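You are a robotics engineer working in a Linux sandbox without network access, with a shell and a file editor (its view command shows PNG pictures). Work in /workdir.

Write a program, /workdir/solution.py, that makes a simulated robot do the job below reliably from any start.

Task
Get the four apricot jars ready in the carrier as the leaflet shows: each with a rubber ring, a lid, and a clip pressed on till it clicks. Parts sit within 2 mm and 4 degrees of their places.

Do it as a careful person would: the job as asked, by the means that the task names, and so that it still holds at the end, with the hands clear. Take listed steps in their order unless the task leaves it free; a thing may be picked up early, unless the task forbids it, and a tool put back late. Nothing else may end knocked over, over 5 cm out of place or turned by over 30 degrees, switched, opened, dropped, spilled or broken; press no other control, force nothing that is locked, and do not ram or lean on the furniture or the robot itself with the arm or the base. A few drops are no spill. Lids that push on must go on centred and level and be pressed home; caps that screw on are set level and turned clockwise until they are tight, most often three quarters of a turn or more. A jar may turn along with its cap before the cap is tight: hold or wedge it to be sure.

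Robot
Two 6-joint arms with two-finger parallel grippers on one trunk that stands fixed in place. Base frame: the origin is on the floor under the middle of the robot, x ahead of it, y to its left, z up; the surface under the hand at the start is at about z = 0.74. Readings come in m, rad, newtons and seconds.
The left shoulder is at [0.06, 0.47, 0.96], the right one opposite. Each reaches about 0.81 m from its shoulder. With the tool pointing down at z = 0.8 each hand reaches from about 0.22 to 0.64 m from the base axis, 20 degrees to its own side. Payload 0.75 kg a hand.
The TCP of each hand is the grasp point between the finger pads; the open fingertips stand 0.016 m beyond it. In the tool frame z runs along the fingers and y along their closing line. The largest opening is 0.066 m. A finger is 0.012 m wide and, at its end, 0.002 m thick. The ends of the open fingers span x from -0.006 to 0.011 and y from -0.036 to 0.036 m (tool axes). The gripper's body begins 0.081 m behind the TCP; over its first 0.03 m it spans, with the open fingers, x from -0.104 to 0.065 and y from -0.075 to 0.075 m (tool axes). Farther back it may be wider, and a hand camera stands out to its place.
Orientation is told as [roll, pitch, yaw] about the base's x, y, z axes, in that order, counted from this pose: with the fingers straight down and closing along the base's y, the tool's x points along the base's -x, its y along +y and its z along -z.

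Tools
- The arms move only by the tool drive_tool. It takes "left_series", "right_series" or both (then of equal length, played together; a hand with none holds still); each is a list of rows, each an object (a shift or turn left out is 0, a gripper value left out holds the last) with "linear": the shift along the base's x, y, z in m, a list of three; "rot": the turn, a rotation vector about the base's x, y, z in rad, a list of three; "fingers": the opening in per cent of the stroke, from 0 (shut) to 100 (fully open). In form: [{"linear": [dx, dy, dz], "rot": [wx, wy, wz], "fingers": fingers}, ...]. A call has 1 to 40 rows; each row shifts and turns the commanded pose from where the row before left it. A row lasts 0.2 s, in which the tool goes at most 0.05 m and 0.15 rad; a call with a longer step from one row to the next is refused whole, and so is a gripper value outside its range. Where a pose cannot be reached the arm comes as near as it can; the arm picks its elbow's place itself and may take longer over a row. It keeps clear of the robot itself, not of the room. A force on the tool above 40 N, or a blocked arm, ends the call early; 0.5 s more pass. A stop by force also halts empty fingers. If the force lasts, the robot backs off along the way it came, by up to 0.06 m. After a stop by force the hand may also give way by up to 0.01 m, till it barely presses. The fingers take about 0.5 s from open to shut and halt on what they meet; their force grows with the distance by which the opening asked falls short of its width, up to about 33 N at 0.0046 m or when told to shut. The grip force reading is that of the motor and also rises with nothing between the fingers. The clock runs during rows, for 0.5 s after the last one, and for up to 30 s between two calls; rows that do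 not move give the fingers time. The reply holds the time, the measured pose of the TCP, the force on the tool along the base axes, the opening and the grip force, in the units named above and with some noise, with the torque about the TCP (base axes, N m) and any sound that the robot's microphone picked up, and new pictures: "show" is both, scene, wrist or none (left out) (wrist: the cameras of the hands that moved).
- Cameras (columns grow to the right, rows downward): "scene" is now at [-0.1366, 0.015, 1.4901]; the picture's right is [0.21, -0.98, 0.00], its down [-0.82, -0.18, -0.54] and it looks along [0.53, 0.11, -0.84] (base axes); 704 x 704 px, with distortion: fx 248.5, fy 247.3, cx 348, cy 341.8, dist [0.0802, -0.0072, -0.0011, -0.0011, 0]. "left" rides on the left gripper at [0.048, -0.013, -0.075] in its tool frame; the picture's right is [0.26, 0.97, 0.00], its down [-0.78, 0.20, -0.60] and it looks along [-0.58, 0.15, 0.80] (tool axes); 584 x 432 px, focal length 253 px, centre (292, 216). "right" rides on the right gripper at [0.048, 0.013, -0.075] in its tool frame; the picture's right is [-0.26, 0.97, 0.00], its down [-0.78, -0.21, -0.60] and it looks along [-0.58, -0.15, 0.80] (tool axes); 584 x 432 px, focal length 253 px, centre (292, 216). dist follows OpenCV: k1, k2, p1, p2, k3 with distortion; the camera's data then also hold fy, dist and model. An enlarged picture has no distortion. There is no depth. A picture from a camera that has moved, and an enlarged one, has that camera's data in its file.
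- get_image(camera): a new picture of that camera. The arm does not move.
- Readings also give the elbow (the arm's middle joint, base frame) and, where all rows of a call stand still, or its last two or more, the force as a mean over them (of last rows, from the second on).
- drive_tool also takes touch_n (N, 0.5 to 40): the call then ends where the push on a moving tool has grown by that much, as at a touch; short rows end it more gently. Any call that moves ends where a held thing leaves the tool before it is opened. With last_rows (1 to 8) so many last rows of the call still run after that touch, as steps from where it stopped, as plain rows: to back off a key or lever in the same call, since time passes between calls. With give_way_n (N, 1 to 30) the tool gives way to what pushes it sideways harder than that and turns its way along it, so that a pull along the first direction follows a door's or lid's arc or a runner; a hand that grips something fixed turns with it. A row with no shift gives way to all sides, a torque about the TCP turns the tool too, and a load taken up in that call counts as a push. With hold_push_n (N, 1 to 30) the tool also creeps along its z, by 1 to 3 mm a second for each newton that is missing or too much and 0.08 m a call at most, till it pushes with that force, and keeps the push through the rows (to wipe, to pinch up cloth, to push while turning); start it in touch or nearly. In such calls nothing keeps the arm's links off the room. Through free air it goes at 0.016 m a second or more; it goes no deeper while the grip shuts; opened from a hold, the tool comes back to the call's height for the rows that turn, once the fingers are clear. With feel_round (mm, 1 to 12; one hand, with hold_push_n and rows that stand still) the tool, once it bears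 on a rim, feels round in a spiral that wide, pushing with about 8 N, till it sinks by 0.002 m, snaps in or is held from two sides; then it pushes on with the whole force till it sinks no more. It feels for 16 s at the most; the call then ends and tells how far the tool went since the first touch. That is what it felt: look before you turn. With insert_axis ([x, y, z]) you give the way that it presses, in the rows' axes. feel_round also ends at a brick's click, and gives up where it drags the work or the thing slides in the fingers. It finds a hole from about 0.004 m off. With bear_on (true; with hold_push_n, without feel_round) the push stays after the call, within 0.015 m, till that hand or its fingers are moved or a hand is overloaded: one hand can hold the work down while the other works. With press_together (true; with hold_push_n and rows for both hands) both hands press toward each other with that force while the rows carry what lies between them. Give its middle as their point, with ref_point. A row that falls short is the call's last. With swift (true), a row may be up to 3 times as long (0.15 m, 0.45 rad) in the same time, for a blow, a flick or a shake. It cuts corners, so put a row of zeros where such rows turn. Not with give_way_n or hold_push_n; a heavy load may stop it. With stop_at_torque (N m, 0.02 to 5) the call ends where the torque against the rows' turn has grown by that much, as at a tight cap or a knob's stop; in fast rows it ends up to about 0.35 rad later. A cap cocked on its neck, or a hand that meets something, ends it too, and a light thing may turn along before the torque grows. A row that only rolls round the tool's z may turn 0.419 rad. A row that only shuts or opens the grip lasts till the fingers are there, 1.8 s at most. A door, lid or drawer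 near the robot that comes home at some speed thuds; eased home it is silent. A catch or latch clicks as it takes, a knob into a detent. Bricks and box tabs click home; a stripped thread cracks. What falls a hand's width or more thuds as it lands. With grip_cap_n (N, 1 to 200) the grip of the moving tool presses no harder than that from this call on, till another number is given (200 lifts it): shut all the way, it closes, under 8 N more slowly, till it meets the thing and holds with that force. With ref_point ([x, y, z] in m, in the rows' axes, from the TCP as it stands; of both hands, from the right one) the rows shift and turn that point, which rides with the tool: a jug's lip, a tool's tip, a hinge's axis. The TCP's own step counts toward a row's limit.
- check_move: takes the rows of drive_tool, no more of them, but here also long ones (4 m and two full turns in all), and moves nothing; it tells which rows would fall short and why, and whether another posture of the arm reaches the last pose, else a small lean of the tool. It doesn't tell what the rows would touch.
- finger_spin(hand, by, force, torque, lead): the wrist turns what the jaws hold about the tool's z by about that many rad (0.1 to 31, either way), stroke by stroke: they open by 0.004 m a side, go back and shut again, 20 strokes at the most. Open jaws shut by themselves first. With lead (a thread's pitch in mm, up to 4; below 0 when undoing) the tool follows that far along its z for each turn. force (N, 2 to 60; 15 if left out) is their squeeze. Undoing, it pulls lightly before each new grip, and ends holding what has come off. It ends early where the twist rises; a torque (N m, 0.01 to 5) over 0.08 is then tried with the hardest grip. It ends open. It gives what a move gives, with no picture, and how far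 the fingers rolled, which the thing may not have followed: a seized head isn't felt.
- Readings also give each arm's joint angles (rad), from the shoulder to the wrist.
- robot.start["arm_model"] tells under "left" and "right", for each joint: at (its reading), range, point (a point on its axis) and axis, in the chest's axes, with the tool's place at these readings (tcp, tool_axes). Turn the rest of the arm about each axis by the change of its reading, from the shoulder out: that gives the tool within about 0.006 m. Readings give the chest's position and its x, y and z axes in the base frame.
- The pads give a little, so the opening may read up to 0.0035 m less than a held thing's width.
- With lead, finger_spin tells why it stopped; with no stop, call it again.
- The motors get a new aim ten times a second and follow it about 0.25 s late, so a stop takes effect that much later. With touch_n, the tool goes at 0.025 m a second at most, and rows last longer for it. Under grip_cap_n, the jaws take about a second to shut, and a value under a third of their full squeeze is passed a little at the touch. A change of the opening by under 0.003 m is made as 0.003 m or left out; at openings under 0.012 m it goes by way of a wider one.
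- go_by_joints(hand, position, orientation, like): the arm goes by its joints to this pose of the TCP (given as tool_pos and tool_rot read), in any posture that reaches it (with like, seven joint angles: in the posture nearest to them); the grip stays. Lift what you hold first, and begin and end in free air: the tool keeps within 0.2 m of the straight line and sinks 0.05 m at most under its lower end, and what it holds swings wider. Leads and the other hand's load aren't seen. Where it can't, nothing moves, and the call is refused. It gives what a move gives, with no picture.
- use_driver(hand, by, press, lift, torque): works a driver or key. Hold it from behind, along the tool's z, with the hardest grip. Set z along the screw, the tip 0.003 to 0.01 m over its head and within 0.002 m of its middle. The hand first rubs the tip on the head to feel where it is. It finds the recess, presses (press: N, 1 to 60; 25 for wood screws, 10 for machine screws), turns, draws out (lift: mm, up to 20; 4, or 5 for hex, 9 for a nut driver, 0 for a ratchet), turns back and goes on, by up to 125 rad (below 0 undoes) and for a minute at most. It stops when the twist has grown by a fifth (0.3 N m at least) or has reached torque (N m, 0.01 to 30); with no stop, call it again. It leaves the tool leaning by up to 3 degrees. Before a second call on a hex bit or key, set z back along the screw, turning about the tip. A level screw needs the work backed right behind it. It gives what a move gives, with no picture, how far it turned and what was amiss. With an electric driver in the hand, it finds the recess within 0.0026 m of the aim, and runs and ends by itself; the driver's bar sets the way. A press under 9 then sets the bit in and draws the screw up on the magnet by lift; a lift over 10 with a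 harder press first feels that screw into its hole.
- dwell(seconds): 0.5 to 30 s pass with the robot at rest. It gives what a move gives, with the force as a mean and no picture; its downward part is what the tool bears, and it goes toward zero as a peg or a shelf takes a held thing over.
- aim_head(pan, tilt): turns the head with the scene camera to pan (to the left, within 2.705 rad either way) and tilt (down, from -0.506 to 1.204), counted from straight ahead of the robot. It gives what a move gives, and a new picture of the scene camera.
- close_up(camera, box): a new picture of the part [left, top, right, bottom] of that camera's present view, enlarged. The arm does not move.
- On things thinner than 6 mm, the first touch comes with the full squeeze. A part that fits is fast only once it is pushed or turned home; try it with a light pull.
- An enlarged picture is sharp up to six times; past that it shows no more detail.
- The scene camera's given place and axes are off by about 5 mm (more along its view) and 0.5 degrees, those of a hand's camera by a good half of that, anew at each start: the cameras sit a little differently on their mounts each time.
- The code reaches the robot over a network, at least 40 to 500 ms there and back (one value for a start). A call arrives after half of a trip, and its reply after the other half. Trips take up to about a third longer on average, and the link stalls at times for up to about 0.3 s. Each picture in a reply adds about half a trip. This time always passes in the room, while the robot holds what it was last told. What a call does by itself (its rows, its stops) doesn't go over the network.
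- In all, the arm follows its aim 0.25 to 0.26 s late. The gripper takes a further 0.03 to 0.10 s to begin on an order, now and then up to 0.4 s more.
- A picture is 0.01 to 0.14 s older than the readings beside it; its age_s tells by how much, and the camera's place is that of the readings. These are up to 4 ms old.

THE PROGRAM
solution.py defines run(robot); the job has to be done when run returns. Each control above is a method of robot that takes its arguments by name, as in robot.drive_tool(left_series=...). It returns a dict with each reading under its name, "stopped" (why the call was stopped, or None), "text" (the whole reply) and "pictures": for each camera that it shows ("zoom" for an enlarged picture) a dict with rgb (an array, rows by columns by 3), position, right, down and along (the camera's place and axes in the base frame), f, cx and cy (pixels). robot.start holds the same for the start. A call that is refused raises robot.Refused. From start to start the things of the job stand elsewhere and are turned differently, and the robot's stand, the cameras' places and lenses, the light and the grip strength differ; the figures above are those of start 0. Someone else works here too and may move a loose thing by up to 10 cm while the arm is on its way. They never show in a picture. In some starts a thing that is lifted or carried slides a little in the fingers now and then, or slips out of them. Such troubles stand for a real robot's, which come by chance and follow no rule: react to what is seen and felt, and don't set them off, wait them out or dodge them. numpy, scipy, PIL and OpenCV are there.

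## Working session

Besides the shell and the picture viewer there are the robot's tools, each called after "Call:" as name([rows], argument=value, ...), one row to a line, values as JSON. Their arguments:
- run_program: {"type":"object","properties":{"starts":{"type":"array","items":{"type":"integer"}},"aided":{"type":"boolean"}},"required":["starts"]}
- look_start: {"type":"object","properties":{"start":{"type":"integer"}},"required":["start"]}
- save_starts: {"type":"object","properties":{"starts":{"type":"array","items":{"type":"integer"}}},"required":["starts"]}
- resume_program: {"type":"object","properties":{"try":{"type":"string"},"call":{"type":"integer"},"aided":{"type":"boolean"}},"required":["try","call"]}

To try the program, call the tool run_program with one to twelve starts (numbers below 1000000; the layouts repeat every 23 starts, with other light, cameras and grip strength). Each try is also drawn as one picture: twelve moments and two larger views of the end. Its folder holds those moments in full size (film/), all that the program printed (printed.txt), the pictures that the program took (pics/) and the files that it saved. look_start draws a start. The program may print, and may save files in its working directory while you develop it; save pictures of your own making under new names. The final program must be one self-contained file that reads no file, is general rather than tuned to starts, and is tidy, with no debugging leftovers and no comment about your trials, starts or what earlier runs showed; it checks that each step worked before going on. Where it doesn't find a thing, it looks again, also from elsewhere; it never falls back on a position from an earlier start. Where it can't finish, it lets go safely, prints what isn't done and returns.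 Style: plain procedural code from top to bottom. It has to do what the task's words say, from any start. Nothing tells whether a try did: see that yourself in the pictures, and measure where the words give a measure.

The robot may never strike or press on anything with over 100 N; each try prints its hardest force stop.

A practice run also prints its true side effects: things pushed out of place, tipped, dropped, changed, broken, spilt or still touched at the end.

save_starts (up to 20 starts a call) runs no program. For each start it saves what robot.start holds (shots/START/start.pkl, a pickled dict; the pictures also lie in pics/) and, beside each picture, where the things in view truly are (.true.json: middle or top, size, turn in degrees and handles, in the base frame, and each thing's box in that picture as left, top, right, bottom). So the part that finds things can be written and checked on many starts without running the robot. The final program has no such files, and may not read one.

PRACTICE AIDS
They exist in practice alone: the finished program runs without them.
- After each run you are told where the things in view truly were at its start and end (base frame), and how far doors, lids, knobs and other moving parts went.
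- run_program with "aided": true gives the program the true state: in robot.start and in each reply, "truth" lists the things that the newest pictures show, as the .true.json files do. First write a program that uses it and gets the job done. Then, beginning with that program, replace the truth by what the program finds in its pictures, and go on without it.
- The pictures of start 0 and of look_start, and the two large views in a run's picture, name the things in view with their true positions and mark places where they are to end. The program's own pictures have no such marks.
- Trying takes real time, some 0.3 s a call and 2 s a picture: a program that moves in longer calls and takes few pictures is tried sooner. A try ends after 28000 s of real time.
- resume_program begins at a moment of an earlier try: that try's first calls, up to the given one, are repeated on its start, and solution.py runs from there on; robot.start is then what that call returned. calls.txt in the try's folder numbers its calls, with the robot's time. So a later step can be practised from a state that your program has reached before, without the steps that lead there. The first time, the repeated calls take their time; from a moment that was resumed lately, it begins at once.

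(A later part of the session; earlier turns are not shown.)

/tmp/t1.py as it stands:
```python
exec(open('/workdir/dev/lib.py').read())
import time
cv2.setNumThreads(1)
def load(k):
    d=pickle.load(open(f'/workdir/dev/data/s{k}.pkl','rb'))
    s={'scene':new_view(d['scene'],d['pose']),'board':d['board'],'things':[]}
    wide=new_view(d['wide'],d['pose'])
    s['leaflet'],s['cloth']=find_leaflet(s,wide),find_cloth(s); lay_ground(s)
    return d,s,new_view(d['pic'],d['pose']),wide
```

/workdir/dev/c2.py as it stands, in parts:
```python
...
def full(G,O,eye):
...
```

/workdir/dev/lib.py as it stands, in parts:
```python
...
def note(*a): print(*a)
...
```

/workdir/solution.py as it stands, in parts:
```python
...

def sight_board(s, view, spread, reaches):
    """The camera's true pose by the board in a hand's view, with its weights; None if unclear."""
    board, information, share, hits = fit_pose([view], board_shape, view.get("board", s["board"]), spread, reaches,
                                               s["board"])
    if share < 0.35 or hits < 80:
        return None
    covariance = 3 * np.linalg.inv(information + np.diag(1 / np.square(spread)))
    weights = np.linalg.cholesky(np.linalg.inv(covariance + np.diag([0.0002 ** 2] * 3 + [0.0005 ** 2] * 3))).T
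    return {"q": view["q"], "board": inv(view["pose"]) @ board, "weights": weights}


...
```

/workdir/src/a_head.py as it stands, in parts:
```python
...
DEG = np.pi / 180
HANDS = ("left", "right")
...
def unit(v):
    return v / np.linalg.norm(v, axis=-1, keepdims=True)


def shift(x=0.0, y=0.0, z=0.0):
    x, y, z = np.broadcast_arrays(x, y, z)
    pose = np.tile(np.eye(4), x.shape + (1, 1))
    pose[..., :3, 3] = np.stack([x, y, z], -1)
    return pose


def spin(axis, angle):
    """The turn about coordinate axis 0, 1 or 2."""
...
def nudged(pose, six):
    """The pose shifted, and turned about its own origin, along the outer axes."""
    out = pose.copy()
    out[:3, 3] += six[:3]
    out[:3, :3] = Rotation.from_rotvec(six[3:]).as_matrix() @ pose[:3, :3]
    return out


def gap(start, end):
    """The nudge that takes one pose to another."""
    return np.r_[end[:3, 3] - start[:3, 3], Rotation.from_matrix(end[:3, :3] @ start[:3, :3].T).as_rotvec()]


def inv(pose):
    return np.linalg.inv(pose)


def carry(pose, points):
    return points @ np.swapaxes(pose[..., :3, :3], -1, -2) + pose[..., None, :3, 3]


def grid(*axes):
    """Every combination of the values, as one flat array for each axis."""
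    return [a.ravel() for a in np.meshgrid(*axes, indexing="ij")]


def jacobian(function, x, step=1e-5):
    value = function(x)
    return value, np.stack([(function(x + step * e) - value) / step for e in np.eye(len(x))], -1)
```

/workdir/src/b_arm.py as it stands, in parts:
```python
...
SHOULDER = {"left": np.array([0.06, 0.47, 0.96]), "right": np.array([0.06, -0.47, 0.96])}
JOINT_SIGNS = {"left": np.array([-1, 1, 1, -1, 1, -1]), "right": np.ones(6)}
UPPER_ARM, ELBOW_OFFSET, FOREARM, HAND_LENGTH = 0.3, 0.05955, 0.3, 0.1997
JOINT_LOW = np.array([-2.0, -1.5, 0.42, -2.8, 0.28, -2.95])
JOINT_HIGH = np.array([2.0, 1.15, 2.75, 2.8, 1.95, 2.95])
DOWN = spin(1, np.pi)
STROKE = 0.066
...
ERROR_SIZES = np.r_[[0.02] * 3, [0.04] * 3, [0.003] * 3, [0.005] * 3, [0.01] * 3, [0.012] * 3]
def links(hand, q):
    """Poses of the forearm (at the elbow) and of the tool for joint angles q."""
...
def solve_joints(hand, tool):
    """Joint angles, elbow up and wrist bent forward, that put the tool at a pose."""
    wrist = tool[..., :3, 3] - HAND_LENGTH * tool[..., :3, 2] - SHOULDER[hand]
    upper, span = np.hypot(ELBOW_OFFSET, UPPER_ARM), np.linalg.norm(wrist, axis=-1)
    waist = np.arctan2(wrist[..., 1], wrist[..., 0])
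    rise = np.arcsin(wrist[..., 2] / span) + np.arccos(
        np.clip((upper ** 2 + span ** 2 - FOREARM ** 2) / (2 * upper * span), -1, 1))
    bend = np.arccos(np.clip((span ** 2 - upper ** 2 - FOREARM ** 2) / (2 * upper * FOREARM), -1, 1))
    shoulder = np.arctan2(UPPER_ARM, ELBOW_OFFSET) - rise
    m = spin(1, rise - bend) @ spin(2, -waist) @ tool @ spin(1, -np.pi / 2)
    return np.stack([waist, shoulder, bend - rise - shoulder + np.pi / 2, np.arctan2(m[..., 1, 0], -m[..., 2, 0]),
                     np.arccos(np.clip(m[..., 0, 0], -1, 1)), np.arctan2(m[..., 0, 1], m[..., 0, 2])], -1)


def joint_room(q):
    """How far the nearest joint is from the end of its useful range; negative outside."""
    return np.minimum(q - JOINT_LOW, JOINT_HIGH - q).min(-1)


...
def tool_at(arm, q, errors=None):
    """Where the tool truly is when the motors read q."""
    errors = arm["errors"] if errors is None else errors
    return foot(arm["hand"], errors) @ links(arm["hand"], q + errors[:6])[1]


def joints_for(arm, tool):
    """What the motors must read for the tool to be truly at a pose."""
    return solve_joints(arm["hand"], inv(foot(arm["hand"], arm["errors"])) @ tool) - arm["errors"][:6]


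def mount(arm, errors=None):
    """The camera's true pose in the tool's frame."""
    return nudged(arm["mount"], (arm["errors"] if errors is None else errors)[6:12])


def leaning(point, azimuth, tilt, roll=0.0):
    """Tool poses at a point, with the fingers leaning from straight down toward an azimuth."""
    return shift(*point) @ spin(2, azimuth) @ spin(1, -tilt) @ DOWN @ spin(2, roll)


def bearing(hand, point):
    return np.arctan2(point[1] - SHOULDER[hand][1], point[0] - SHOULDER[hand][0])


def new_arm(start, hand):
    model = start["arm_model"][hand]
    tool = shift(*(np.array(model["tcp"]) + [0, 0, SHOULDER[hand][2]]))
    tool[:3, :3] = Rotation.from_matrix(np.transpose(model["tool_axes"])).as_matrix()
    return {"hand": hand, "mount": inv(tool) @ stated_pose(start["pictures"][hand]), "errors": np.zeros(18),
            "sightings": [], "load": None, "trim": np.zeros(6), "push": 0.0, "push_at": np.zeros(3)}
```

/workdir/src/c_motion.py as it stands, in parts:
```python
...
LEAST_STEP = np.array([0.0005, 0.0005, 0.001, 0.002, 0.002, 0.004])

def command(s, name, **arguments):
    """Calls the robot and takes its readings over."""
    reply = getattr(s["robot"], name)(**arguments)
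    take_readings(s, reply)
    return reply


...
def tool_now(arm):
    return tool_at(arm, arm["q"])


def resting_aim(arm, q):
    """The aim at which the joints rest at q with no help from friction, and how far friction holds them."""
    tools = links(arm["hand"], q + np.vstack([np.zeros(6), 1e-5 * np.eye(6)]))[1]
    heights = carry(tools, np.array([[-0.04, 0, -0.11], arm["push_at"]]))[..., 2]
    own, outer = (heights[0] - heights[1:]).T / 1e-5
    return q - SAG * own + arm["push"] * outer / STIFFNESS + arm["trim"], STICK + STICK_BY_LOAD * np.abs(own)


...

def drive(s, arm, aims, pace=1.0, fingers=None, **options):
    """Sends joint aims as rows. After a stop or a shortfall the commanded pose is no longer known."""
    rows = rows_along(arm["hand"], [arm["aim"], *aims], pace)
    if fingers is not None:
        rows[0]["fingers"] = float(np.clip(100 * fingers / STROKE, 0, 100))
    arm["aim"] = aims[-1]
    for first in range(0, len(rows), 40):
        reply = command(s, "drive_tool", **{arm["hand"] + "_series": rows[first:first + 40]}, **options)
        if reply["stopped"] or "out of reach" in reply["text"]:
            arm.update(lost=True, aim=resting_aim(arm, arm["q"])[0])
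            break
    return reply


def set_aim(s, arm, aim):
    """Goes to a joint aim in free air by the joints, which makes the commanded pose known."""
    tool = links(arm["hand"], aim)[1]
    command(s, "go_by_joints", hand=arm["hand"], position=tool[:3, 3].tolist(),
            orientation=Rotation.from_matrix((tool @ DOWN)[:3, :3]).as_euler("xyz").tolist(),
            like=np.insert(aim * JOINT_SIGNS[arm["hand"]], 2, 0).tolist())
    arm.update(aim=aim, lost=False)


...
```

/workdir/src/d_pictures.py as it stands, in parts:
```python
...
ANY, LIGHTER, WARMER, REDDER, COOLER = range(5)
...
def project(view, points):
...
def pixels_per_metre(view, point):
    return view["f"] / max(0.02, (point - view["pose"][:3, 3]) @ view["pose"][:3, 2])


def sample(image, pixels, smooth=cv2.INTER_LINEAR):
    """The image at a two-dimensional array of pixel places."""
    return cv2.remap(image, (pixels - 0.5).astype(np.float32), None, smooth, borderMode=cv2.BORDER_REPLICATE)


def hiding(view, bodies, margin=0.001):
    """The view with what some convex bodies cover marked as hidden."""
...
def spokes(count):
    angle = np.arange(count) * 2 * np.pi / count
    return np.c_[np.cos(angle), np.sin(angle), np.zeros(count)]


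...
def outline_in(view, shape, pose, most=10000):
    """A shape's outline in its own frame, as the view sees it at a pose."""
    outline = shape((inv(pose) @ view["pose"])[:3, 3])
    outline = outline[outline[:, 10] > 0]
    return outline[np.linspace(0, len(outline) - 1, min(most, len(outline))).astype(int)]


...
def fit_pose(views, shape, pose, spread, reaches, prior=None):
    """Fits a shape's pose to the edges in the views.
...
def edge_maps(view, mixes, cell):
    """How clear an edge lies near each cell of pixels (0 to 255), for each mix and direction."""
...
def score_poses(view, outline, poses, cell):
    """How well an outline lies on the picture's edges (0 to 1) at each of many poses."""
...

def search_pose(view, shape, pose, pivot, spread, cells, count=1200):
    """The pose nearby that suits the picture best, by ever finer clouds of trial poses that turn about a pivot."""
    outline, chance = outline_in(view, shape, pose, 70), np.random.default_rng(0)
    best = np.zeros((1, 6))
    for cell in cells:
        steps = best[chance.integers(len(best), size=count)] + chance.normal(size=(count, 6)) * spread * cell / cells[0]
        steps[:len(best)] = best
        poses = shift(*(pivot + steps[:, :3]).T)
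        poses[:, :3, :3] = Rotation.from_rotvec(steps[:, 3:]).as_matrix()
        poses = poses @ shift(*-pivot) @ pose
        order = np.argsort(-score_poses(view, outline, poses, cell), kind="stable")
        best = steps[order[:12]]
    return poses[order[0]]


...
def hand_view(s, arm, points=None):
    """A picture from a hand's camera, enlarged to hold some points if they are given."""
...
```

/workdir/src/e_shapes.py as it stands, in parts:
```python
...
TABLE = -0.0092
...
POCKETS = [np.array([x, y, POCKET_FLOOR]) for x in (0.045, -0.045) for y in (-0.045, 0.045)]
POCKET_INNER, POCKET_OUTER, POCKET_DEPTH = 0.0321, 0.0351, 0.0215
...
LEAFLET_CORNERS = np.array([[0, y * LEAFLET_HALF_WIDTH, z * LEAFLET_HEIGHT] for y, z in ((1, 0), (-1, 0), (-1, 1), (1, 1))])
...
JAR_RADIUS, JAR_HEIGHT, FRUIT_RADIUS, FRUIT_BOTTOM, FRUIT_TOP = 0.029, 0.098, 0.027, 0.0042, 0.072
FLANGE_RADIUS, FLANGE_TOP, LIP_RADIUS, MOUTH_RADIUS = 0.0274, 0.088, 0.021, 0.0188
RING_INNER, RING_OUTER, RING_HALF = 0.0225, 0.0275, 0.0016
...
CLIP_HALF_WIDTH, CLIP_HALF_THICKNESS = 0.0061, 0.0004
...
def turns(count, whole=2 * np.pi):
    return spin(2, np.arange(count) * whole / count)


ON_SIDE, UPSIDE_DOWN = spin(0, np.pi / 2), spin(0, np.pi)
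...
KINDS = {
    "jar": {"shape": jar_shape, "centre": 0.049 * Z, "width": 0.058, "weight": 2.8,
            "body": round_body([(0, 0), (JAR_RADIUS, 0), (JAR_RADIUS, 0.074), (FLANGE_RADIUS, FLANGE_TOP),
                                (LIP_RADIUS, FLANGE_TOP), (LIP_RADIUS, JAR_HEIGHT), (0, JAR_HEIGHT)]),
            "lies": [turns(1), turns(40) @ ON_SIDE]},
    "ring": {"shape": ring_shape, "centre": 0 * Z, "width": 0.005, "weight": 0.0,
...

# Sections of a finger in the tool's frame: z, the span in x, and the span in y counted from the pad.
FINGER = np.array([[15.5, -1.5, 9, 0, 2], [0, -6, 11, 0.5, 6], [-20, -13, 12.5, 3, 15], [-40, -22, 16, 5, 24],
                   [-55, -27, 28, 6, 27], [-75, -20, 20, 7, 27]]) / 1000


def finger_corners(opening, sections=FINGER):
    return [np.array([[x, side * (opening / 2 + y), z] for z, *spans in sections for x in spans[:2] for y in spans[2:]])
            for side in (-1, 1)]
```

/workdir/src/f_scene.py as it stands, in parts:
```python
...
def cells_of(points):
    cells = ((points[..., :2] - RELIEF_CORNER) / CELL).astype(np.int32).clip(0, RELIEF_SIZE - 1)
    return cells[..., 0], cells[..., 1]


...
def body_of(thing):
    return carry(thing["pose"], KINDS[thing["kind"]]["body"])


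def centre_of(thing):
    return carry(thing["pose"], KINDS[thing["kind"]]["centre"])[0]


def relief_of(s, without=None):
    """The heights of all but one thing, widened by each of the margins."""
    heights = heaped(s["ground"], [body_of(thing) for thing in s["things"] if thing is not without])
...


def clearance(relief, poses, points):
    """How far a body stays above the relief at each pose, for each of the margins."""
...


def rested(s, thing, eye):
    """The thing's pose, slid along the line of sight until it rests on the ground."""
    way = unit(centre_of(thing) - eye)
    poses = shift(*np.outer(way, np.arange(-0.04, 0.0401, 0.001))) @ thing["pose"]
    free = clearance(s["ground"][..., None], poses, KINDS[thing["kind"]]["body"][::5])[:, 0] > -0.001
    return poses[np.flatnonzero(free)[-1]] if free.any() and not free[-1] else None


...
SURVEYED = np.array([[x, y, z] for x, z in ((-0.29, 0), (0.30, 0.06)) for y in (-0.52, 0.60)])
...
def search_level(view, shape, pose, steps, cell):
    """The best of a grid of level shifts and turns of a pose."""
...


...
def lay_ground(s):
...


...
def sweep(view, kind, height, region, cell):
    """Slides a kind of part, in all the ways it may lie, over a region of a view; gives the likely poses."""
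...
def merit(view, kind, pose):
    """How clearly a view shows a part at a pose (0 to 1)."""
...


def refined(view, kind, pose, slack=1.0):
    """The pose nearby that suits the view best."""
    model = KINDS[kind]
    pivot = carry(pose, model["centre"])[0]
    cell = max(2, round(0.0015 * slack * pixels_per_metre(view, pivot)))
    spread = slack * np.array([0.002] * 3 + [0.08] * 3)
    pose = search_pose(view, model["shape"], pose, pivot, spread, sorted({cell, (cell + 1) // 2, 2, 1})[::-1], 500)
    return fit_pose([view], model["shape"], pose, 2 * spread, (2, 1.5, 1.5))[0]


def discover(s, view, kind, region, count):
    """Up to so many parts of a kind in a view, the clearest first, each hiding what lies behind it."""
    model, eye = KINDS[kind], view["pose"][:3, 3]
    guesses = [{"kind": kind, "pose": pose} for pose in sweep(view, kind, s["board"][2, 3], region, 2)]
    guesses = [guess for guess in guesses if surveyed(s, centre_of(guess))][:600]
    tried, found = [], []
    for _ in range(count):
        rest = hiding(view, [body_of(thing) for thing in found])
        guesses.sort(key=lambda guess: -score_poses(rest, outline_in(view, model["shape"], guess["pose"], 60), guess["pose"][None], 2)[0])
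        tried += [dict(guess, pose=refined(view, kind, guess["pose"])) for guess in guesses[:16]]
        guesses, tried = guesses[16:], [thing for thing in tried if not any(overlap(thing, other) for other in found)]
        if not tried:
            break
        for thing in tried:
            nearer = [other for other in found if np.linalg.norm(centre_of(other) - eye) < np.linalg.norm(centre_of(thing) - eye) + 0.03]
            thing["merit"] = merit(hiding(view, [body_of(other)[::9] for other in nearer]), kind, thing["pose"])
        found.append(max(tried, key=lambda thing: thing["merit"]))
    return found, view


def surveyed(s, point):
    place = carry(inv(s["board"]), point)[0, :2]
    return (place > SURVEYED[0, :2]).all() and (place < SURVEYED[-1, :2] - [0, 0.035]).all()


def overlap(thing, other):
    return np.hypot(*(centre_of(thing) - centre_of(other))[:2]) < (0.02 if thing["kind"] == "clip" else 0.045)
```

```bash
cd /workdir; python3 - <<'E'
p='src/b_arm.py'; t=open(p).read()
t=t.replace('''    """Joint angles, elbow up and wrist bent forward, that put the tool at a pose."""''','''    """Joint angles, elbow up and wrist bent forward, that put the tool at a pose, or as near as they can."""''')
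t=t.replace('''    waist = np.arctan2(wrist[..., 1], wrist[..., 0])
    rise = np.arcsin(wrist[..., 2] / span) + np.arccos(
        np.clip((upper ** 2 + span ** 2 - FOREARM ** 2) / (2 * upper * span), -1, 1))
''','''    waist, rise = np.arctan2(wrist[..., 1], wrist[..., 0]), np.arcsin(wrist[..., 2] / span)
    span = np.minimum(span, LONGEST_SPAN)
    rise = rise + np.arccos(np.clip((upper ** 2 + span ** 2 - FOREARM ** 2) / (2 * upper * span), -1, 1))
''')
t=t.replace("UPPER_ARM, ELBOW_OFFSET, FOREARM, HAND_LENGTH = 0.3, 0.05955, 0.3, 0.1997\n","UPPER_ARM, ELBOW_OFFSET, FOREARM, HAND_LENGTH, LONGEST_SPAN = 0.3, 0.05955, 0.3, 0.1997, 0.6025\n")
t=t.replace('''"sightings": [], "load": None,''','''"doubt": 0.03, "sightings": [], "load": None, "lost": True,''')
open(p,'w').write(t)

p='src/c_motion.py'; t=open(p).read()
t=t.replace('''def command(s, name''','''class Mishap(Exception):
    """A step did not go as planned."""


def command(s, name''')
t=t.replace('''    """Sends joint aims as rows. After a stop or a shortfall the commanded pose is no longer known."""''','''    """Sends joint aims as rows; gives what was heard. After a stop or a shortfall the commanded pose is unsure."""''')
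t=t.replace('''    arm["aim"] = aims[-1]
    for first in range(0, len(rows), 40):
        reply = command(s, "drive_tool", **{arm["hand"] + "_series": rows[first:first + 40]}, **options)
        if reply["stopped"] or "out of reach" in reply["text"]:
            arm.update(lost=True, aim=resting_aim(arm, arm["q"])[0])
            break
    return reply
''','''    arm["aim"], heard = aims[-1], ""
    for first in range(0, len(rows), 40):
        reply = command(s, "drive_tool", **{arm["hand"] + "_series": rows[first:first + 40]})
        heard += reply.get("heard") or ""
        arm["lost"] |= bool(reply["stopped"]) or "out of reach" in reply["text"]
        if reply["stopped"]:
            arm["aim"] = arm["q"]
            raise Mishap(reply["stopped"])
    return heard
''').replace("def drive(s, arm, aims, pace=1.0, fingers=None, **options):","def drive(s, arm, aims, pace=1.0, fingers=None):")
a=t.index("def set_aim")
t=t[:a]+'''def regain_aim(s, arm):
    """Makes the commanded pose known again, by giving the arm's place in free air as a goal."""
    aim = resting_aim(arm, arm["q"])[0]
    tool = links(arm["hand"], aim)[1]
    command(s, "go_by_joints", hand=arm["hand"], position=tool[:3, 3].tolist(),
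            orientation=Rotation.from_matrix((tool @ DOWN)[:3, :3]).as_euler("xyz").tolist(),
            like=np.insert(aim * JOINT_SIGNS[arm["hand"]], 2, 0).tolist())
    arm.update(aim=aim, lost=False)


def move(s, arm, path, pace=1.0, free=True, fingers=None):
    """Moves through joint readings. The aim is eased back at the end, so that the arm does not creep."""
    aims, before = [], arm["q"]
    for q in path:
        rest, stick = resting_aim(arm, q)
        aims.append(rest + stick * np.clip((q - before) / LEAST_STEP, -1, 1))
        before = q
    drive(s, arm, aims + [aims[-1], rest], pace, fingers)
    if free:
        arm["trim"] = np.clip(arm["trim"] + 0.5 * np.clip(path[-1] - arm["q"], -0.008, 0.008), -0.03, 0.03)


def glide(s, arm, tool, pace=0.4, **options):
    """Moves the tool to a pose on a straight line."""
    start = tool_now(arm)
    way = gap(start, tool)
    count = int(max(np.linalg.norm(way[:3]) / (0.035 * pace), np.linalg.norm(way[3:]) / 0.1)) + 1
    move(s, arm, joints_for(arm, np.array([nudged(start, way * k / count) for k in range(1, count + 1)])), pace, **options)


def settle(s, arm, tool, point, across, upright=0.0015, tries=8):
    """Corrects in free air until a point of the tool's frame is where it should be, across and upright."""
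    for _ in range(tries):
        miss = carry(tool_now(arm), point)[0] - carry(tool, point)[0]
        if np.hypot(*miss[:2]) < across and abs(miss[2]) < upright:
            return
        move(s, arm, [joints_for(arm, tool)])


def set_fingers(s, arm, opening):
    rows = [{"fingers": float(np.clip(100 * opening / STROKE, 0, 100))}, {"linear": [0, 0, 0]}]
    command(s, "drive_tool", **{arm["hand"] + "_series": rows})
'''
open(p,'w').write(t)

p='src/e_shapes.py'; t=open(p).read()
a=t.index("# Sections of a finger")
t=t[:a]+'''# Sections of a finger in the tool's frame: z, the span in x, and the span in y counted from the pad.
FINGER = np.array([[15.5, -1.5, 9, 0, 2], [0, -6, 11, 0.5, 6], [-20, -13, 12.5, 3, 15], [-40, -22, 16, 5, 24],
                   [-55, -27, 28, 6, 27], [-75, -20, 20, 7, 27]]) / 1000


def finger_corners(opening):
    return [np.array([[x, side * (opening / 2 + y), z] for z, *spans in FINGER for x in spans[:2] for y in spans[2:]])
            for side in (-1, 1)]


def prism(corners, half_width):
    """Points on the sides of a prism along y, from its corners in x and z (all in millimetres)."""
    rim = np.vstack([np.linspace(a, b, int(np.hypot(*np.subtract(a, b)) / 14) + 1, endpoint=False)
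                     for a, b in zip(corners, corners[1:] + corners[:1])])
    return np.array([[x, y, z] for x, z in rim for y in np.linspace(-half_width, half_width, half_width // 8 + 1)]) / 1000


# The gripper's rail, its motor with the wrist, its bracket and its camera, each with some room to spare.
GRIPPER = np.vstack([prism([(-25, -70), (23, -70), (23, -106), (-25, -106)], 79),
                     prism([(-40, -83), (33, -83), (37, -130), (48, -200), (0, -250), (-48, -200), (-40, -130)], 36),
                     prism([(-40, -104), (-61, -104), (-97, -84), (-115, -115), (-68, -137)], 30),
                     prism([(35, -61), (65, -61), (69, -93), (35, -97)], 30)])


def hand_body(opening):
    heights = np.r_[0.0155:-0.01:-0.004, -0.016:-0.075:-0.009]
    spans = np.transpose([np.interp(-heights, -FINGER[:, 0], FINGER[:, k]) for k in range(1, 5)])
    return np.vstack([[[x, side * (opening / 2 + y), z] for z, span in zip(heights, spans) for side in (-1, 1)
                       for x in np.linspace(*span[:2], 4) for y in span[2:]], GRIPPER])
'''
open(p,'w').write(t)
E
cat > src/g_travel.py <<'E'


# ---------------------------------------------------------------- getting about

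def swept_body(arm, opening=None):
    """Points on the hand and on what it holds, in the tool's frame."""
    body = hand_body(arm["opening"] if opening is None else opening)
    if arm["load"] is None:
        return body
    held = KINDS[arm["load"]["kind"]]["body"]
    return np.vstack([body, carry(arm["hold"], held[::1 + len(held) // 250])])


def in_the_clear(arm, relief, tools, body):
    return clearance(relief, tools, body)[:, -1] > 0.008 + arm["doubt"]


def raised(arm, q, height, pull):
    """The joints for a tool pose that lies higher, and nearer to the shoulder by a share of that."""
    tool = tool_at(arm, q)
    toward = unit((SHOULDER[arm["hand"]] - tool[:3, 3]) * [1, 1, 0])
    return np.clip(joints_for(arm, shift(*height * (Z + pull * toward)) @ tool), JOINT_LOW - 0.08, JOINT_HIGH + 0.08)


def travel(s, arm, goal, opening=None):
    """Goes to a posture on the lowest clear way: up, across and down."""
    if arm["lost"]:
        regain_aim(s, arm)
    relief, body = relief_of(s, arm["load"]), swept_body(arm, opening)

    def clear(start, end):
        tools = tool_at(arm, np.linspace(start, end, int(np.abs(end - start).max() / 0.025) + 2))
        floors = np.minimum(*clearance(relief, tools[[0, -1]], body)[:, -1]) - 0.002
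        return (clearance(relief, tools, body)[:, -1] > min(floors, 0.008 + arm["doubt"])).all()

    def rungs(q):
        higher = [(height, raised(arm, q, height, pull)) for height in (0.03, 0.06, 0.1, 0.15, 0.21) for pull in (0.4, 0)]
        return [(0, q)] + [(height, up) for height, up in higher if clear(q, up) and in_the_clear(arm, relief, tool_at(arm, up[None]), body)]

    ways = [(a + b, up, down) for ups in [rungs(arm["q"])] for b, down in rungs(goal) for a, up in ups]
    for _, up, down in sorted(ways, key=lambda way: way[0]):
        if clear(up, down):
            corners = [q for q, end in ((up, arm["q"]), (down, goal)) if q is not end]
            return move(s, arm, [q for q in corners for _ in range(2)] + [goal], fingers=opening)
    raise Mishap("no clear way for the %s arm" % arm["hand"])


def way_out(tool):
    """The direction along the pads that is nearest to straight up."""
    return unit(Z - tool[2, 1] * tool[:3, 1])


def lifted(tool, height):
    return shift(*np.multiply.outer(way_out(tool), height)) @ tool


def clear_above(s, arm, tool, opening=None):
    """The lowest pose over a tool pose from which the arm can travel."""
    tools = lifted(tool, np.arange(0, 0.2, 0.008))
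    return tools[in_the_clear(arm, relief_of(s, arm["load"]), tools, swept_body(arm, opening)).argmax()]


def approach(s, arm, tool, opening=None):
    travel(s, arm, joints_for(arm, clear_above(s, arm, tool, opening)), opening)
    glide(s, arm, tool)


def withdraw(s, arm):
    glide(s, arm, clear_above(s, arm, tool_now(arm)))


def park_joints(hand):
    side = np.sign(SHOULDER[hand][1])
    return solve_joints(hand, leaning([0.26, 0.53 * side, 1.08], 0.3 * side, 0.15))


def park(s, arm):
    if np.abs(arm["q"] - park_joints(arm["hand"])).max() > 0.1:
        travel(s, arm, park_joints(arm["hand"]))


def posture_costs(q):
    """Infinite where a joint is out of range, and high where the arm is stretched or the wrist is awkward."""
    strain = np.maximum(0, [2 * (0.9 - q[..., 2]), np.abs(q[..., 3]) - 1.2, 2 * (0.6 - q[..., 4]), np.abs(q[..., 5]) - 2.4])
    return np.where(joint_room(q) > 0, (strain ** 2).sum(0), np.inf)


def looking_postures(s, arm, points, distances, spare):
    """Postures in the clear from which the hand's camera sees one of some points, above its fingers.

    Gives their joints, and the direction of sight for each.
    """
    which, swing, tilt, roll, distance = grid(range(len(points)), np.arange(-75, 76, 25) * DEG, np.arange(-15, 76, 15) * DEG,
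                                              np.arange(0, 360, 30) * DEG, distances)
    targets = points[which]
    tools = leaning(targets.T, bearing(arm["hand"], targets.T) + swing, tilt, roll)
    gaze = (tools @ arm["mount"])[:, :3, :3] @ unit(np.array([0, -0.4, 1]))
    tools[:, :3, 3] -= gaze * distance[:, None] + tools[:, :3, :3] @ arm["mount"][:3, 3]
    q = joints_for(arm, tools)
    good = np.flatnonzero((joint_room(q) > 0.05) & (gaze[:, 2] < -0.55) & (np.abs(q[:, 3]) < 1.8))
    good = good[clearance(relief_of(s), tools[good], hand_body(STROKE))[:, -1] > spare + arm["doubt"]]
    return q[good], gaze[good]


# ---------------------------------------------------------------- calibrating the arms

def screened(s, view, subject=None):
    """The view with the known things that stand before a subject (or before the board) marked as hidden."""
    eye = view["pose"][:3, 3]
    reach = np.inf if subject is None else np.linalg.norm(centre_of(subject) - eye)
    things = [thing for thing in s["things"] if thing is not subject and np.linalg.norm(centre_of(thing) - eye) < reach
              and (centre_of(thing) - eye) @ view["pose"][:3, 2] > 0.06]
    return hiding(view, [body_of(thing)[::9] for thing in things if thing["kind"] == "jar"], 0.002)


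def sight_board(s, view, board, reaches):
    """The board's pose in the frame of a hand's camera, with its weights; None if unclear."""
    spread = np.array([0.01] * 3 + [0.1] * 3)
    board, information, share, hits = fit_pose([view], board_shape, board, spread, reaches, s["board"])
    if share < 0.35 or hits < 80:
        return None
    covariance = 3 * np.linalg.inv(information + np.diag(spread ** -2))
    weights = np.linalg.cholesky(np.linalg.inv(covariance + np.diag([0.0002 ** 2] * 3 + [0.0005 ** 2] * 3))).T
    return {"q": view["q"], "board": inv(view["pose"]) @ board, "weights": weights}


def fit_errors(s, arm, sightings):
    """Fits the arm's errors to its sightings of the board; gives each sighting's misfit."""
    q = np.array([sighting["q"] for sighting in sightings])

    def misfits(errors):
        cameras = tool_at(arm, q, errors) @ mount(arm, errors)
        return np.concatenate([sighting["weights"] @ gap(s["board"], camera @ sighting["board"])
                               for sighting, camera in zip(sightings, cameras)])

    for width in (30, 10, 4, 2, 2):
        miss, slope = jacobian(misfits, arm["errors"])
        sizes = np.sqrt((miss.reshape(-1, 6) ** 2).mean(1))
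        weight = np.repeat(1 / (1 + (sizes / max(width, np.median(sizes))) ** 2) ** 2, 6)
        arm["errors"] = arm["errors"] - np.linalg.solve(
            slope.T @ (weight[:, None] * slope) + np.diag(ERROR_SIZES ** -2),
            slope.T @ (weight * miss) + arm["errors"] / ERROR_SIZES ** 2)
    return sizes


def calibrate(s, arm, count):
    """Looks at the board from postures as unlike each other as may be, and fits the arm's errors to what is seen."""
    side = np.sign(SHOULDER[arm["hand"]][1])
    q, gaze = looking_postures(s, arm, carry(s["board"], np.array([[-0.03, side * y, 0] for y in (0, 0.1, 0.2)])), (0.22, 0.28), 0.02)
    q = q[gaze[:, 2] < -0.65]
    scaled, chosen = q * [3, 2, 2, 1.5, 1.5, 0.8], [np.abs(q - np.median(q, axis=0)).sum(1).argmin()]
    while len(chosen) < count:
        chosen.append(np.linalg.norm(scaled[:, None] - scaled[chosen], axis=2).min(1).argmax())
    views, sightings = [], []
    for posture in sorted(q[chosen], key=lambda posture: posture[5]):
        travel(s, arm, posture)
        view = hand_view(s, arm)
        board = search_pose(view, board_shape, s["board"], view["pose"][:3, 3], np.array([0.002] * 3 + [0.055] * 3), (5, 3, 2), 2000, 200)
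        sightings.append(sight_board(s, view, board, (5, 4, 3, 2, 1.5)))
        views.append(dict(view, maps={}))
    for reaches in ((3, 2, 1.5), (1.5, 1.5), None):
        sightings = [sighting for sighting in sightings if sighting]
        if len(sightings) < 5:
            return False
        sizes = fit_errors(s, arm, sightings)
        sightings = reaches and [sight_board(s, screened(s, dict(view, pose=tool_at(arm, view["q"]) @ mount(arm))), s["board"], reaches)
                                 for view in views]
    note("calibrated", arm["hand"], len(sizes), np.round(np.sort(sizes)[[len(sizes) // 2, -2, -1]], 1))
    return (sizes < 3).sum() >= 8
E
python3 - <<'E'
p='/workdir/src/d_pictures.py'; t=open(p).read()
t=t.replace("def search_pose(view, shape, pose, pivot, spread, cells, count=1200):","def search_pose(view, shape, pose, pivot, spread, cells, count=500, most=70):").replace("outline_in(view, shape, pose, 70), np.random","outline_in(view, shape, pose, most), np.random")
open(p,'w').write(t)
p='/workdir/src/b_arm.py'; t=open(p).read()
t=t.replace('"sightings": [], ','')
open(p,'w').write(t)
E
cat > src/h_plan.py <<'E'


# ---------------------------------------------------------------- choosing grips
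#
# A grip is the tool's pose in a part's frame. It comes in as many versions as the part has turns about its
# axis that change nothing. A part that no grip takes from where it lies to its seat goes by way of the table.

PAD = np.array([0.0035, 0, 0.009])
TIP_CORNERS = np.array([[FINGER[0, 1], 0, FINGER[0, 0]], [FINGER[0, 2], 0, FINGER[0, 0]]])
RING_WALL = np.array([0, -(RING_INNER + RING_OUTER) / 2, 0])
NARROW = 0.016
HOP_COST = 3.0


def new_grip(tool, cost, opening=STROKE, seats=True):
    return {"tool": tool, "cost": cost, "opening": opening, "seats": seats}


def pad_grip(point, azimuth, tilt):
    return leaning(point, azimuth, tilt) @ shift(*-PAD)


def tip_grip(point, tilt, roll=0.0):
    """A grip with the lowest corner of the fingertips at the height of a point, and about over it."""
    tool = leaning(point, 0, tilt, roll)
    corners = carry(tool, TIP_CORNERS)
    low, lead = corners[corners[:, 2].argmin()], 0.6 * min(1, abs(tilt) / (30 * DEG))
    return shift(point[0] - lead * low[0] - (1 - lead) * corners[:, 0].mean(), 0, point[2] - low[2]) @ tool


def clip_grip(point, tilt):
    """A grip with the pads across the clip's length, and with the fingertips short of its far rim."""
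    tool, side = pad_grip(point, np.pi / 2, tilt), np.sign(np.sin(tilt))
    beyond = (side * carry(tool, TIP_CORNERS)[:, 1]).max() - CLIP_HALF_WIDTH + 0.0008
    return shift(0, -side * max(0, beyond) * (abs(np.sin(tilt)) > 0.4), 0) @ tool


ALL_ROUND = np.arange(-165, 181, 15) * DEG
LEANS = np.array([-38, -28, -15, 0, 12, 22, 32, 42, 52]) * DEG
GRIPS = {
    "jar": [new_grip(pad_grip(height * Z, 0, tilt), 0.3 * (height < 0.05)) for height in (0.06, 0.045) for tilt in ALL_ROUND],
    "ring": [new_grip(tip_grip(RING_WALL - (RING_HALF - 0.0003) * Z, tilt * np.cos(roll), roll), 0, NARROW)
             for tilt in LEANS for roll in (0, np.pi)],
    "lid": [new_grip(tip_grip(0.0025 * Z, tilt), 0) for tilt in LEANS],
    "clip": [new_grip(clip_grip(-0.006 * Z, tilt), 0) for tilt in np.r_[ALL_ROUND, np.array([-52, -38, 38, 52]) * DEG]]
    + [new_grip(clip_grip([x, 0, -0.010], side * tilt * DEG), 2.5, NARROW, False)
       for x in (-0.03, 0.03) for side in (-1, 1) for tilt in (75, 90, 105)],
}
SPINS = {"jar": turns(24), "ring": turns(24), "lid": turns(24), "clip": turns(2)}

# How a part lies when it is put on the table in between.
STOPOVER_LIES = {"jar": np.vstack([turns(1), turns(12) @ ON_SIDE]), "ring": turns(1), "lid": turns(1), "clip": turns(18) @ ON_SIDE}


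def ring_over(height, forward):
    """A ring over its seat, with its wall at a height over the lip, and its far side dipped."""
    return shift(0, forward, JAR_HEIGHT - FLANGE_TOP + height) @ shift(*RING_WALL) @ spin(0, -8 * DEG) @ shift(*-RING_WALL)


# Where each kind of part sits over its jar's foot, and the poses, counted from there, by which it goes on.
SEATS = {"jar": 0.0, "ring": FLANGE_TOP + RING_HALF, "lid": FLANGE_TOP + 0.004, "clip": 0.1035}
WAYS_ON = {"jar": shift(0, 0, [0.032, 0.008, 0.001]),
           "ring": np.array([ring_over(0.016, 0.002), ring_over(0.006, 0.001), ring_over(0.0019, -0.0003)]),
           "lid": shift(0, 0, [0.02, 0.009, 0.0]),
           "clip": shift(0, 0, [0.031, 0.01, 0.002])}


def levelled(kind, pose):
    """A round part's pose, turned about its axis until its x axis is level."""
    return pose if kind == "clip" or abs(pose[2, 2]) > 0.9999 else pose @ spin(2, np.arctan2(-pose[2, 0], pose[2, 1]))


def tool_costs(arm, relief, tools, opening):
    """What speaks against each tool pose: the arm's posture, the hand's lean and the want of room."""
    costs = np.full(len(tools), np.inf)
    at = np.flatnonzero((tools[:, 2, 2] < -0.25) & (np.abs(tools[:, 2, 1]) < 0.5))
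    if len(at):
        costs[at] = (posture_costs(joints_for(arm, tools[at])) + (1 + tools[at, 2, 2]) ** 2 * 3 + 8 * tools[at, 2, 1] ** 2
                     + np.where(joint_room(joints_for(arm, shift(0, 0, 0.035) @ tools[at])) > 0, 0, np.inf))
        at = at[np.isfinite(costs[at])]
    if len(at):
        costs[at] += np.where(clearance(relief, tools[at], hand_body(opening)) > -0.0012, 0, [np.inf, 2.5, 0.6]).sum(1)
    return costs


def grip_costs(s, relief, kind, pose, way=np.eye(4)):
    """The cost of each version of each grip for each arm, on a part at a pose."""
    grips = GRIPS[kind]
    tools = (levelled(kind, pose) @ SPINS[kind] @ way)[None] @ np.array([grip["tool"] for grip in grips])[:, None]
    costs = np.full((len(HANDS), *tools.shape[:2]), np.inf)
    for opening in {grip["opening"] for grip in grips}:
        same = [grip["opening"] == opening for grip in grips]
        for k, hand in enumerate(HANDS):
            costs[k, same] = tool_costs(s[hand], relief, tools[same].reshape(-1, 4, 4), opening).reshape(-1, tools.shape[1])
    overhang = np.linalg.norm((carry(tools, PAD) - carry(pose, KINDS[kind]["centre"]))[..., 0, :2], axis=-1)
    return costs + 30 * KINDS[kind]["weight"] * overhang + np.array([grip["cost"] for grip in grips])[:, None] / 2


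def stopovers(s, relief, kind):
    """Poses on free parts of the table in which a part can be put down."""
    model, table = KINDS[kind], s["board"][2, 3] + TABLE
    spots = [spot for spot in s["spots"] if relief[cells_of(spot + np.multiply.outer((0, 0.025, 0.045), spokes(16)))].max() < table + 0.001]
    lies = STOPOVER_LIES[kind] @ shift(*-model["centre"])
    lies = shift(0, 0, -carry(lies, model["body"])[..., 2].min(1)) @ lies
    return [shift(*spot) @ lie for spot in spots[:6] for lie in lies]


def seat_pose(s, kind, pocket):
    """Where a part is to sit in a pocket, or on the jar that stands there."""
    jar = seated(s, "jar", pocket)
    foot_place = carry(s["board"], POCKETS[pocket])[0] if jar is None or kind == "jar" else jar["pose"][:3, 3]
    return shift(*foot_place + SEATS[kind] * Z - s["board"][:3, 3]) @ s["board"] @ spin(2, np.pi / 2)


def seated(s, kind, pocket):
    return next((thing for thing in s["things"] if thing["kind"] == kind and thing["pocket"] == pocket), None)


def plan_hop(s, things, pocket):
    """The first move of the cheapest way to bring one of some things of a kind to its seat; None if there is no way."""
    kind, relief = things[0]["kind"], relief_of(s, things[0] if len(things) == 1 else None)
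    goals = [seat_pose(s, kind, pocket)]
    ends = grip_costs(s, relief, kind, goals[0], WAYS_ON[kind][-1]).min(2)[None]
    ends[..., [not grip["seats"] for grip in GRIPS[kind]]] = np.inf
    starts = np.array([grip_costs(s, relief_of(s, thing), kind, thing["pose"]) + thing["failed"] for thing in things])
    onward = np.zeros(1)
    if (starts.min(3) + ends).min() > HOP_COST + 1:
        goals += stopovers(s, relief, kind)
        ends = np.concatenate([ends, *[grip_costs(s, relief, kind, goal).min(2)[None] for goal in goals[1:]]])
        hops = (ends[:, None] + ends[None]).min((2, 3)) + HOP_COST
        onward = np.r_[0, np.full(len(goals) - 1, np.inf)]
        for _ in range(3):
            onward = np.minimum(onward, (hops + onward).min(1))
    totals = starts.min(3)[:, None] + ends + onward[:, None, None]
    thing, goal, hand, grip = np.unravel_index(totals.argmin(), totals.shape)
    if np.isinf(totals.min()):
        return None
    version = starts[thing, hand, grip].argmin()
    tool = levelled(kind, things[thing]["pose"]) @ SPINS[kind][version] @ GRIPS[kind][grip]["tool"]
    return {"thing": things[thing], "arm": s[HANDS[hand]], "grip": GRIPS[kind][grip], "tool": tool, "goal": goals[goal],
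            "pocket": pocket if goal == 0 else None, "choice": (hand, grip, version), "cost": totals.min()}
E
python3 - <<'E'
p='/workdir/src/f_scene.py'; t=open(p).read()
a=t.index("def refined")
t=t[:a]+'''def refined(view, kind, pose, slack=1.0):
    """The pose nearby that suits the view best. A round part keeps its turn about its own axis."""
    model = KINDS[kind]
    pivot = carry(pose, model["centre"])[0]
    cell = max(2, round(0.0015 * slack * pixels_per_metre(view, pivot)))
    spread = slack * np.array([0.002] * 3 + [0.08] * 3)
    found = search_pose(view, model["shape"], pose, pivot, spread, sorted({cell, (cell + 1) // 2, 2, 1})[::-1])
    found = fit_pose([view], model["shape"], found, 2 * spread, (2, 1.5, 1.5))[0]
    turn = inv(found) @ pose
    return found if kind == "clip" else found @ spin(2, np.arctan2(turn[1, 0] - turn[0, 1], turn[0, 0] + turn[1, 1]))


def new_thing(kind, pose):
    return {"kind": kind, "pose": pose, "pocket": None, "failed": np.zeros((len(HANDS), len(GRIPS[kind]), len(SPINS[kind])))}


def overlap(thing, other):
    return np.hypot(*(centre_of(thing) - centre_of(other))[:2]) < (0.02 if thing["kind"] == "clip" else 0.045)


def surveyed(s, point):
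    place = carry(inv(s["board"]), point)[0, :2]
    return (place > SURVEYED[0, :2]).all() and (place < SURVEYED[-1, :2] - [0, 0.035]).all()


def of_kind(s, kind):
    return [thing for thing in s["things"] if thing["kind"] == kind]


def discover(s, view, kind, region, cell):
    """Adds the missing parts of a kind that a view shows, the clearest first."""
    shape, eye = KINDS[kind]["shape"], view["pose"][:3, 3]
    guesses = [{"kind": kind, "pose": pose} for pose in sweep(view, kind, s["board"][2, 3], region, cell)]
    guesses, tried = [guess for guess in guesses if surveyed(s, centre_of(guess))][:600], []
    while len(of_kind(s, kind)) < len(POCKETS):
        rest = hiding(view, [body_of(thing)[::9] for thing in of_kind(s, kind)])
        guesses.sort(key=lambda guess: -score_poses(rest, outline_in(view, shape, guess["pose"], 60), guess["pose"][None], cell)[0])
        tried += [new_thing(kind, refined(view, kind, guess["pose"])) for guess in guesses[:16]]
        taken = of_kind(s, kind) + [mirage for mirage in s["mirages"] if mirage["kind"] == kind]
        guesses, tried = guesses[16:], [thing for thing in tried if not any(overlap(thing, other) for other in taken)]
        merits = [merit(screened(s, view, thing), kind, thing["pose"]) for thing in tried]
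        if max(merits, default=0) < KINDS[kind]["least merit"]:
            break
        thing = tried.pop(np.argmax(merits))
        thing["pose"] = rested(s, thing, eye)
        s["things"].append(thing)


def screened(s, view, subject=None):
    """The view with the jars that stand before a subject (or before the board) marked as hidden."""
    eye, axis = view["pose"][:3, 3], view["pose"][:3, 2]
    reach = np.inf if subject is None else np.linalg.norm(centre_of(subject) - eye)
    return hiding(view, [body_of(jar)[::9] for jar in of_kind(s, "jar") if jar is not subject
                         and np.linalg.norm(centre_of(jar) - eye) < reach and (centre_of(jar) - eye) @ axis > 0.06
                         and not (subject and np.hypot(*(centre_of(jar) - centre_of(subject))[:2]) < 0.02)])


def follow_board(s, view):
    """Takes it into account if the board has been pushed aside."""
    spread = [0.01, 0.01, 1e-5, 1e-5, 1e-5, 0.03]
    board, _, share, _ = fit_pose([view], board_shape, s["board"], spread, (3, 2, 1.5))
    if share < 0.4:
        board = search_level(view, board_shape, s["board"], [(0.005, 22), (0.005, 22), (2 * DEG, 6)], 5)
        board, _, share, _ = fit_pose([view], board_shape, board, spread, (8, 6, 4, 3, 2, 1.5))
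    if share > 0.4 and np.linalg.norm(gap(s["board"], board) * [1, 1, 1, 0.1, 0.1, 0.1]) > 0.0008:
        note("board moved", gap(s["board"], board))
        for thing in s["things"]:
            thing["pose"] = board @ inv(s["board"]) @ thing["pose"]
        s["board"] = board
        lay_ground(s)


def free_spots(s, view):
    """Places on the table before the board where the view shows nothing, those between the arms first."""
    edges = edge_maps(view, [ANY], 2).max(0)
    spots = [np.array([s["board"][0, 3] - x, y, s["board"][2, 3] + TABLE]) for x in (0.18, 0.215) for y in np.arange(-0.28, 0.29, 0.07)]
    patch = np.multiply.outer(np.arange(0, 0.051, 0.002), spokes(100)).reshape(-1, 3)
    return sorted([spot for spot in spots if (sample(edges, project(view, spot + patch)[None] / 2) > 100).mean() < 0.005],
                  key=lambda spot: abs(spot[1]))


def survey(s):
    """Brings the list of things up to date with the scene camera."""
    view = stitched_view(s, carry(s["board"], SURVEYED))
    follow_board(s, screened(s, view))
    s["spots"] = free_spots(s, view)
    carrier = [0.066 * spokes(16) + pocket for pocket in POCKETS] + [0.037 * spokes(16) + pocket + POCKET_DEPTH * Z for pocket in POCKETS]
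    view = hiding(view, [carry(s["leaflet"], LEAFLET_CORNERS), carry(s["board"], np.vstack(carrier))], 0.004)
    view = hiding(view, [s["cloth"] * [1, 1, 0] + (s["board"][2, 3] + TABLE) * Z] * (len(s["cloth"]) > 0), 0.008)
    view = hiding(view, [body_of(thing)[::9] for thing in s["things"] if thing["pocket"] is not None])
    for kind, model in KINDS.items():
        for thing in of_kind(s, kind):
            pose = fit_pose([view], model["shape"], thing["pose"], [0.002] * 3 + [0.05] * 3, (4, 3, 2, 1.5))[0]
            if thing["pocket"] is None and merit(screened(s, view, thing), kind, pose) < model["least merit"]:
                forget(s, thing)
        if len(of_kind(s, kind)) < len(POCKETS):
            discover(s, view, kind, carry(s["board"], SURVEYED), 2)
        view = hiding(view, [body_of(thing)[::9] for thing in of_kind(s, kind)])


def forget(s, thing):
    s["things"] = [other for other in s["things"] if other is not thing]
'''
t=t.replace("    return poses[np.flatnonzero(free)[-1]] if free.any() and not free[-1] else None","    return poses[np.flatnonzero(free)[-1]] if free.any() and not free[-1] else thing[\"pose\"]")
open(p,'w').write(t)
p='/workdir/src/g_travel.py'; t=open(p).read()
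a=t.index("def screened"); b=t.index("def sight_board"); t=t[:a]+t[b:]
open(p,'w').write(t)
p='/workdir/src/e_shapes.py'; t=open(p).read()
for k,m in (('0.058',0.53),('0.005',0.6),('0.053',0.66),('0.061',0.55)):
    t=t.replace('"width": %s,'%k,'"width": %s, "least merit": %s,'%(k,m))
open(p,'w').write(t)
E
cat > /tmp/t7.py <<'E'
exec(open('/tmp/t1.py').read())
st=pickle.load(open('/workdir/shots/0/start.pkl','rb'))
for k in map(int,sys.argv[1:]):
    d,s,v,wide=load(k); s['mirages']=[]
    stitched_view=lambda s,p:dict(v)
    t=time.time(); survey(s); t1=time.time()-t; v['maps'].clear(); t=time.time(); survey(s); t2=time.time()-t
    for h in HANDS: s[h]=new_arm(st,h)
    pickle.dump({a:b for a,b in s.items() if a!='scene'},open(f'/workdir/dev/data/state{k}.pkl','wb'))
    print(k,[len(of_kind(s,kk)) for kk in KINDS],len(s['spots']),'%.1f %.1f'%(t1,t2),[tuple(int(x) for x in carry(inv(s['board']),centre_of(t))[0]*1000) for t in of_kind(s,'clip')],flush=True)
E
python3 /tmp/t7.py $(seq 0 11) > /tmp/o1 2>&1 & python3 /tmp/t7.py $(seq 12 22) > /tmp/o2 2>&1; wait; cat /tmp/o1 /tmp/o2
```

```text
0 [4, 4, 4, 4] 12 10.4 0.5 [(-101, 359, 6), (-83, 236, 15), (-179, -217, -2), (-120, 151, 6)]
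1 [4, 4, 4, 4] 15 9.8 0.4 [(-83, 310, 15), (-83, 160, 14), (-111, -148, 5), (-134, 334, -2)]
2 [4, 4, 4, 4] 15 9.8 0.4 [(-139, -165, 6), (-83, 235, 15), (57, 213, 6), (-143, 309, 2)]
3 [4, 4, 4, 4] 13 10.3 0.4 [(-58, -165, 15), (-83, 160, 15), (-114, 350, 5), (-136, 286, 0)]
4 [4, 4, 4, 4] 12 9.4 0.4 [(-58, -165, 15), (-83, 160, 15), (-109, 347, 6), (-185, 246, -3)]
5 [4, 4, 4, 4] 14 10.0 0.4 [(-58, -165, 15), (-235, 190, -3), (-71, 318, 11), (-86, 209, 5)]
6 [4, 4, 4, 4] 11 9.4 0.3 [(-83, 160, 15), (-83, 235, 14), (-193, 50, -3), (-53, 362, 5)]
7 [4, 4, 4, 4] 16 10.0 0.4 [(-83, 160, 15), (-77, 265, 6), (-117, 365, 1), (-86, -133, 13)]
8 [4, 4, 4, 4] 13 9.9 0.4 [(-144, 292, 5), (11, 392, 2), (-120, -165, 5), (-132, 210, 2)]
9 [4, 4, 4, 3] 14 10.6 3.6 [(-73, 274, 5), (-139, 372, -3), (-133, -211, 2)]
10 [4, 4, 4, 4] 12 9.7 0.4 [(-83, 160, 14), (-137, -159, 2), (-141, 333, -2), (-55, 371, 5)]
11 [4, 4, 4, 4] 16 9.4 0.4 [(-83, 310, 15), (-108, -151, 6), (-19, 211, 6), (-122, 368, 3)]
12 [4, 4, 4, 4] 13 10.0 0.3 [(-208, -161, -3), (12, 384, 3), (-139, 267, 1), (-48, 366, 5)]
13 [4, 4, 4, 4] 16 10.4 0.5 [(-83, 160, 15), (-110, -141, 6), (-65, 346, 6), (-135, 321, -2)]
14 [4, 4, 4, 4] 13 10.1 0.4 [(-83, 160, 14), (-157, 71, -3), (-57, 362, 6), (-124, 326, 2)]
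15 [4, 4, 4, 4] 14 10.8 0.4 [(-227, 145, -3), (-89, -165, 5), (0, 251, 6), (-119, 384, 6)]
16 [4, 4, 4, 4] 10 10.5 0.4 [(-106, 299, 5), (-82, 184, 5), (-163, 304, -3), (-174, -183, 0)]
17 [4, 4, 4, 4] 12 10.8 0.5 [(-138, 289, 5), (-151, -150, -3), (-131, 373, 2), (-44, 200, 6)]
18 [4, 4, 4, 4] 15 9.8 0.3 [(-83, 160, 15), (-125, 359, 2), (-186, -186, -2), (-71, 242, 8)]
19 [4, 4, 4, 4] 11 8.3 0.3 [(-113, 195, 5), (-124, 349, 2), (-132, 251, 11), (-195, 37, -3)]
20 [4, 4, 4, 4] 14 9.8 0.3 [(-58, -165, 15), (-90, 141, 8), (-50, 286, 6), (-140, 295, -1)]
21 [4, 4, 4, 3] 14 9.9 3.3 [(-83, 310, 15), (-131, 276, -2), (-128, -174, 2)]
22 [4, 4, 4, 4] 14 9.8 0.4 [(-58, -165, 15), (-127, 186, 2), (-142, 279, -2), (-32, 218, 6)]
```

```bash
cd /workdir; cat > /tmp/t8.py <<'E'
exec(open('/tmp/t1.py').read())
def lean(T): return int(np.degrees(np.arccos(-T[2,2])))
for k in map(int,sys.argv[1:]):
    s=pickle.load(open(f'/workdir/dev/data/state{k}.pkl','rb')); t=time.time(); out=[]
    for x in s['things']: x['failed']=new_thing(x['kind'],0)['failed']
    for kind in KINDS:
        line=[]
        for pocket in range(4):
            for a in range(5):
                free=[x for x in of_kind(s,kind) if x['pocket'] is None]
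                if not free: line.append('none'); break
                p=plan_hop(s,free,pocket)
                if p is None: line.append('FAIL%s'%[tuple(int(u) for u in carry(inv(s['board']),centre_of(x))[0]*1000) for x in free]); break
                line.append('%s%d:%.1f%s'%(p['arm']['hand'][0],lean(p['tool']),p['cost'],'' if p['pocket'] is not None else '>' if p['grip']['seats'] else '>>'))
                p['thing'].update(pose=p['goal'],pocket=p['pocket'])
                if p['pocket'] is not None: break
        out.append(' '.join(line).replace('> ','>'))
    print(k,' | '.join(out),'%.0fs'%(time.time()-t),flush=True)
E
python3 /tmp/t8.py $(seq 0 11) > /tmp/o1 2>&1 & python3 /tmp/t8.py $(seq 12 22) > /tmp/o2 2>&1; wait; cat /tmp/o1 /tmp/o2
```

```text
Traceback (most recent call last):
  File "/tmp/t8.py", line 12, in <module>
    p=plan_hop(s,free,pocket)
  File "<string>", line 1302, in plan_hop
  File "<string>", line 1274, in grip_costs
  File "<string>", line 67, in carry
ValueError: operands could not be broadcast together with shapes (48,24,3) (48,24,1,3) 
Traceback (most recent call last):
  File "/tmp/t8.py", line 12, in <module>
    p=plan_hop(s,free,pocket)
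  File "<string>", line 1302, in plan_hop
  File "<string>", line 1274, in grip_costs
  File "<string>", line 67, in carry
ValueError: operands could not be broadcast together with shapes (48,24,3) (48,24,1,3) 
```

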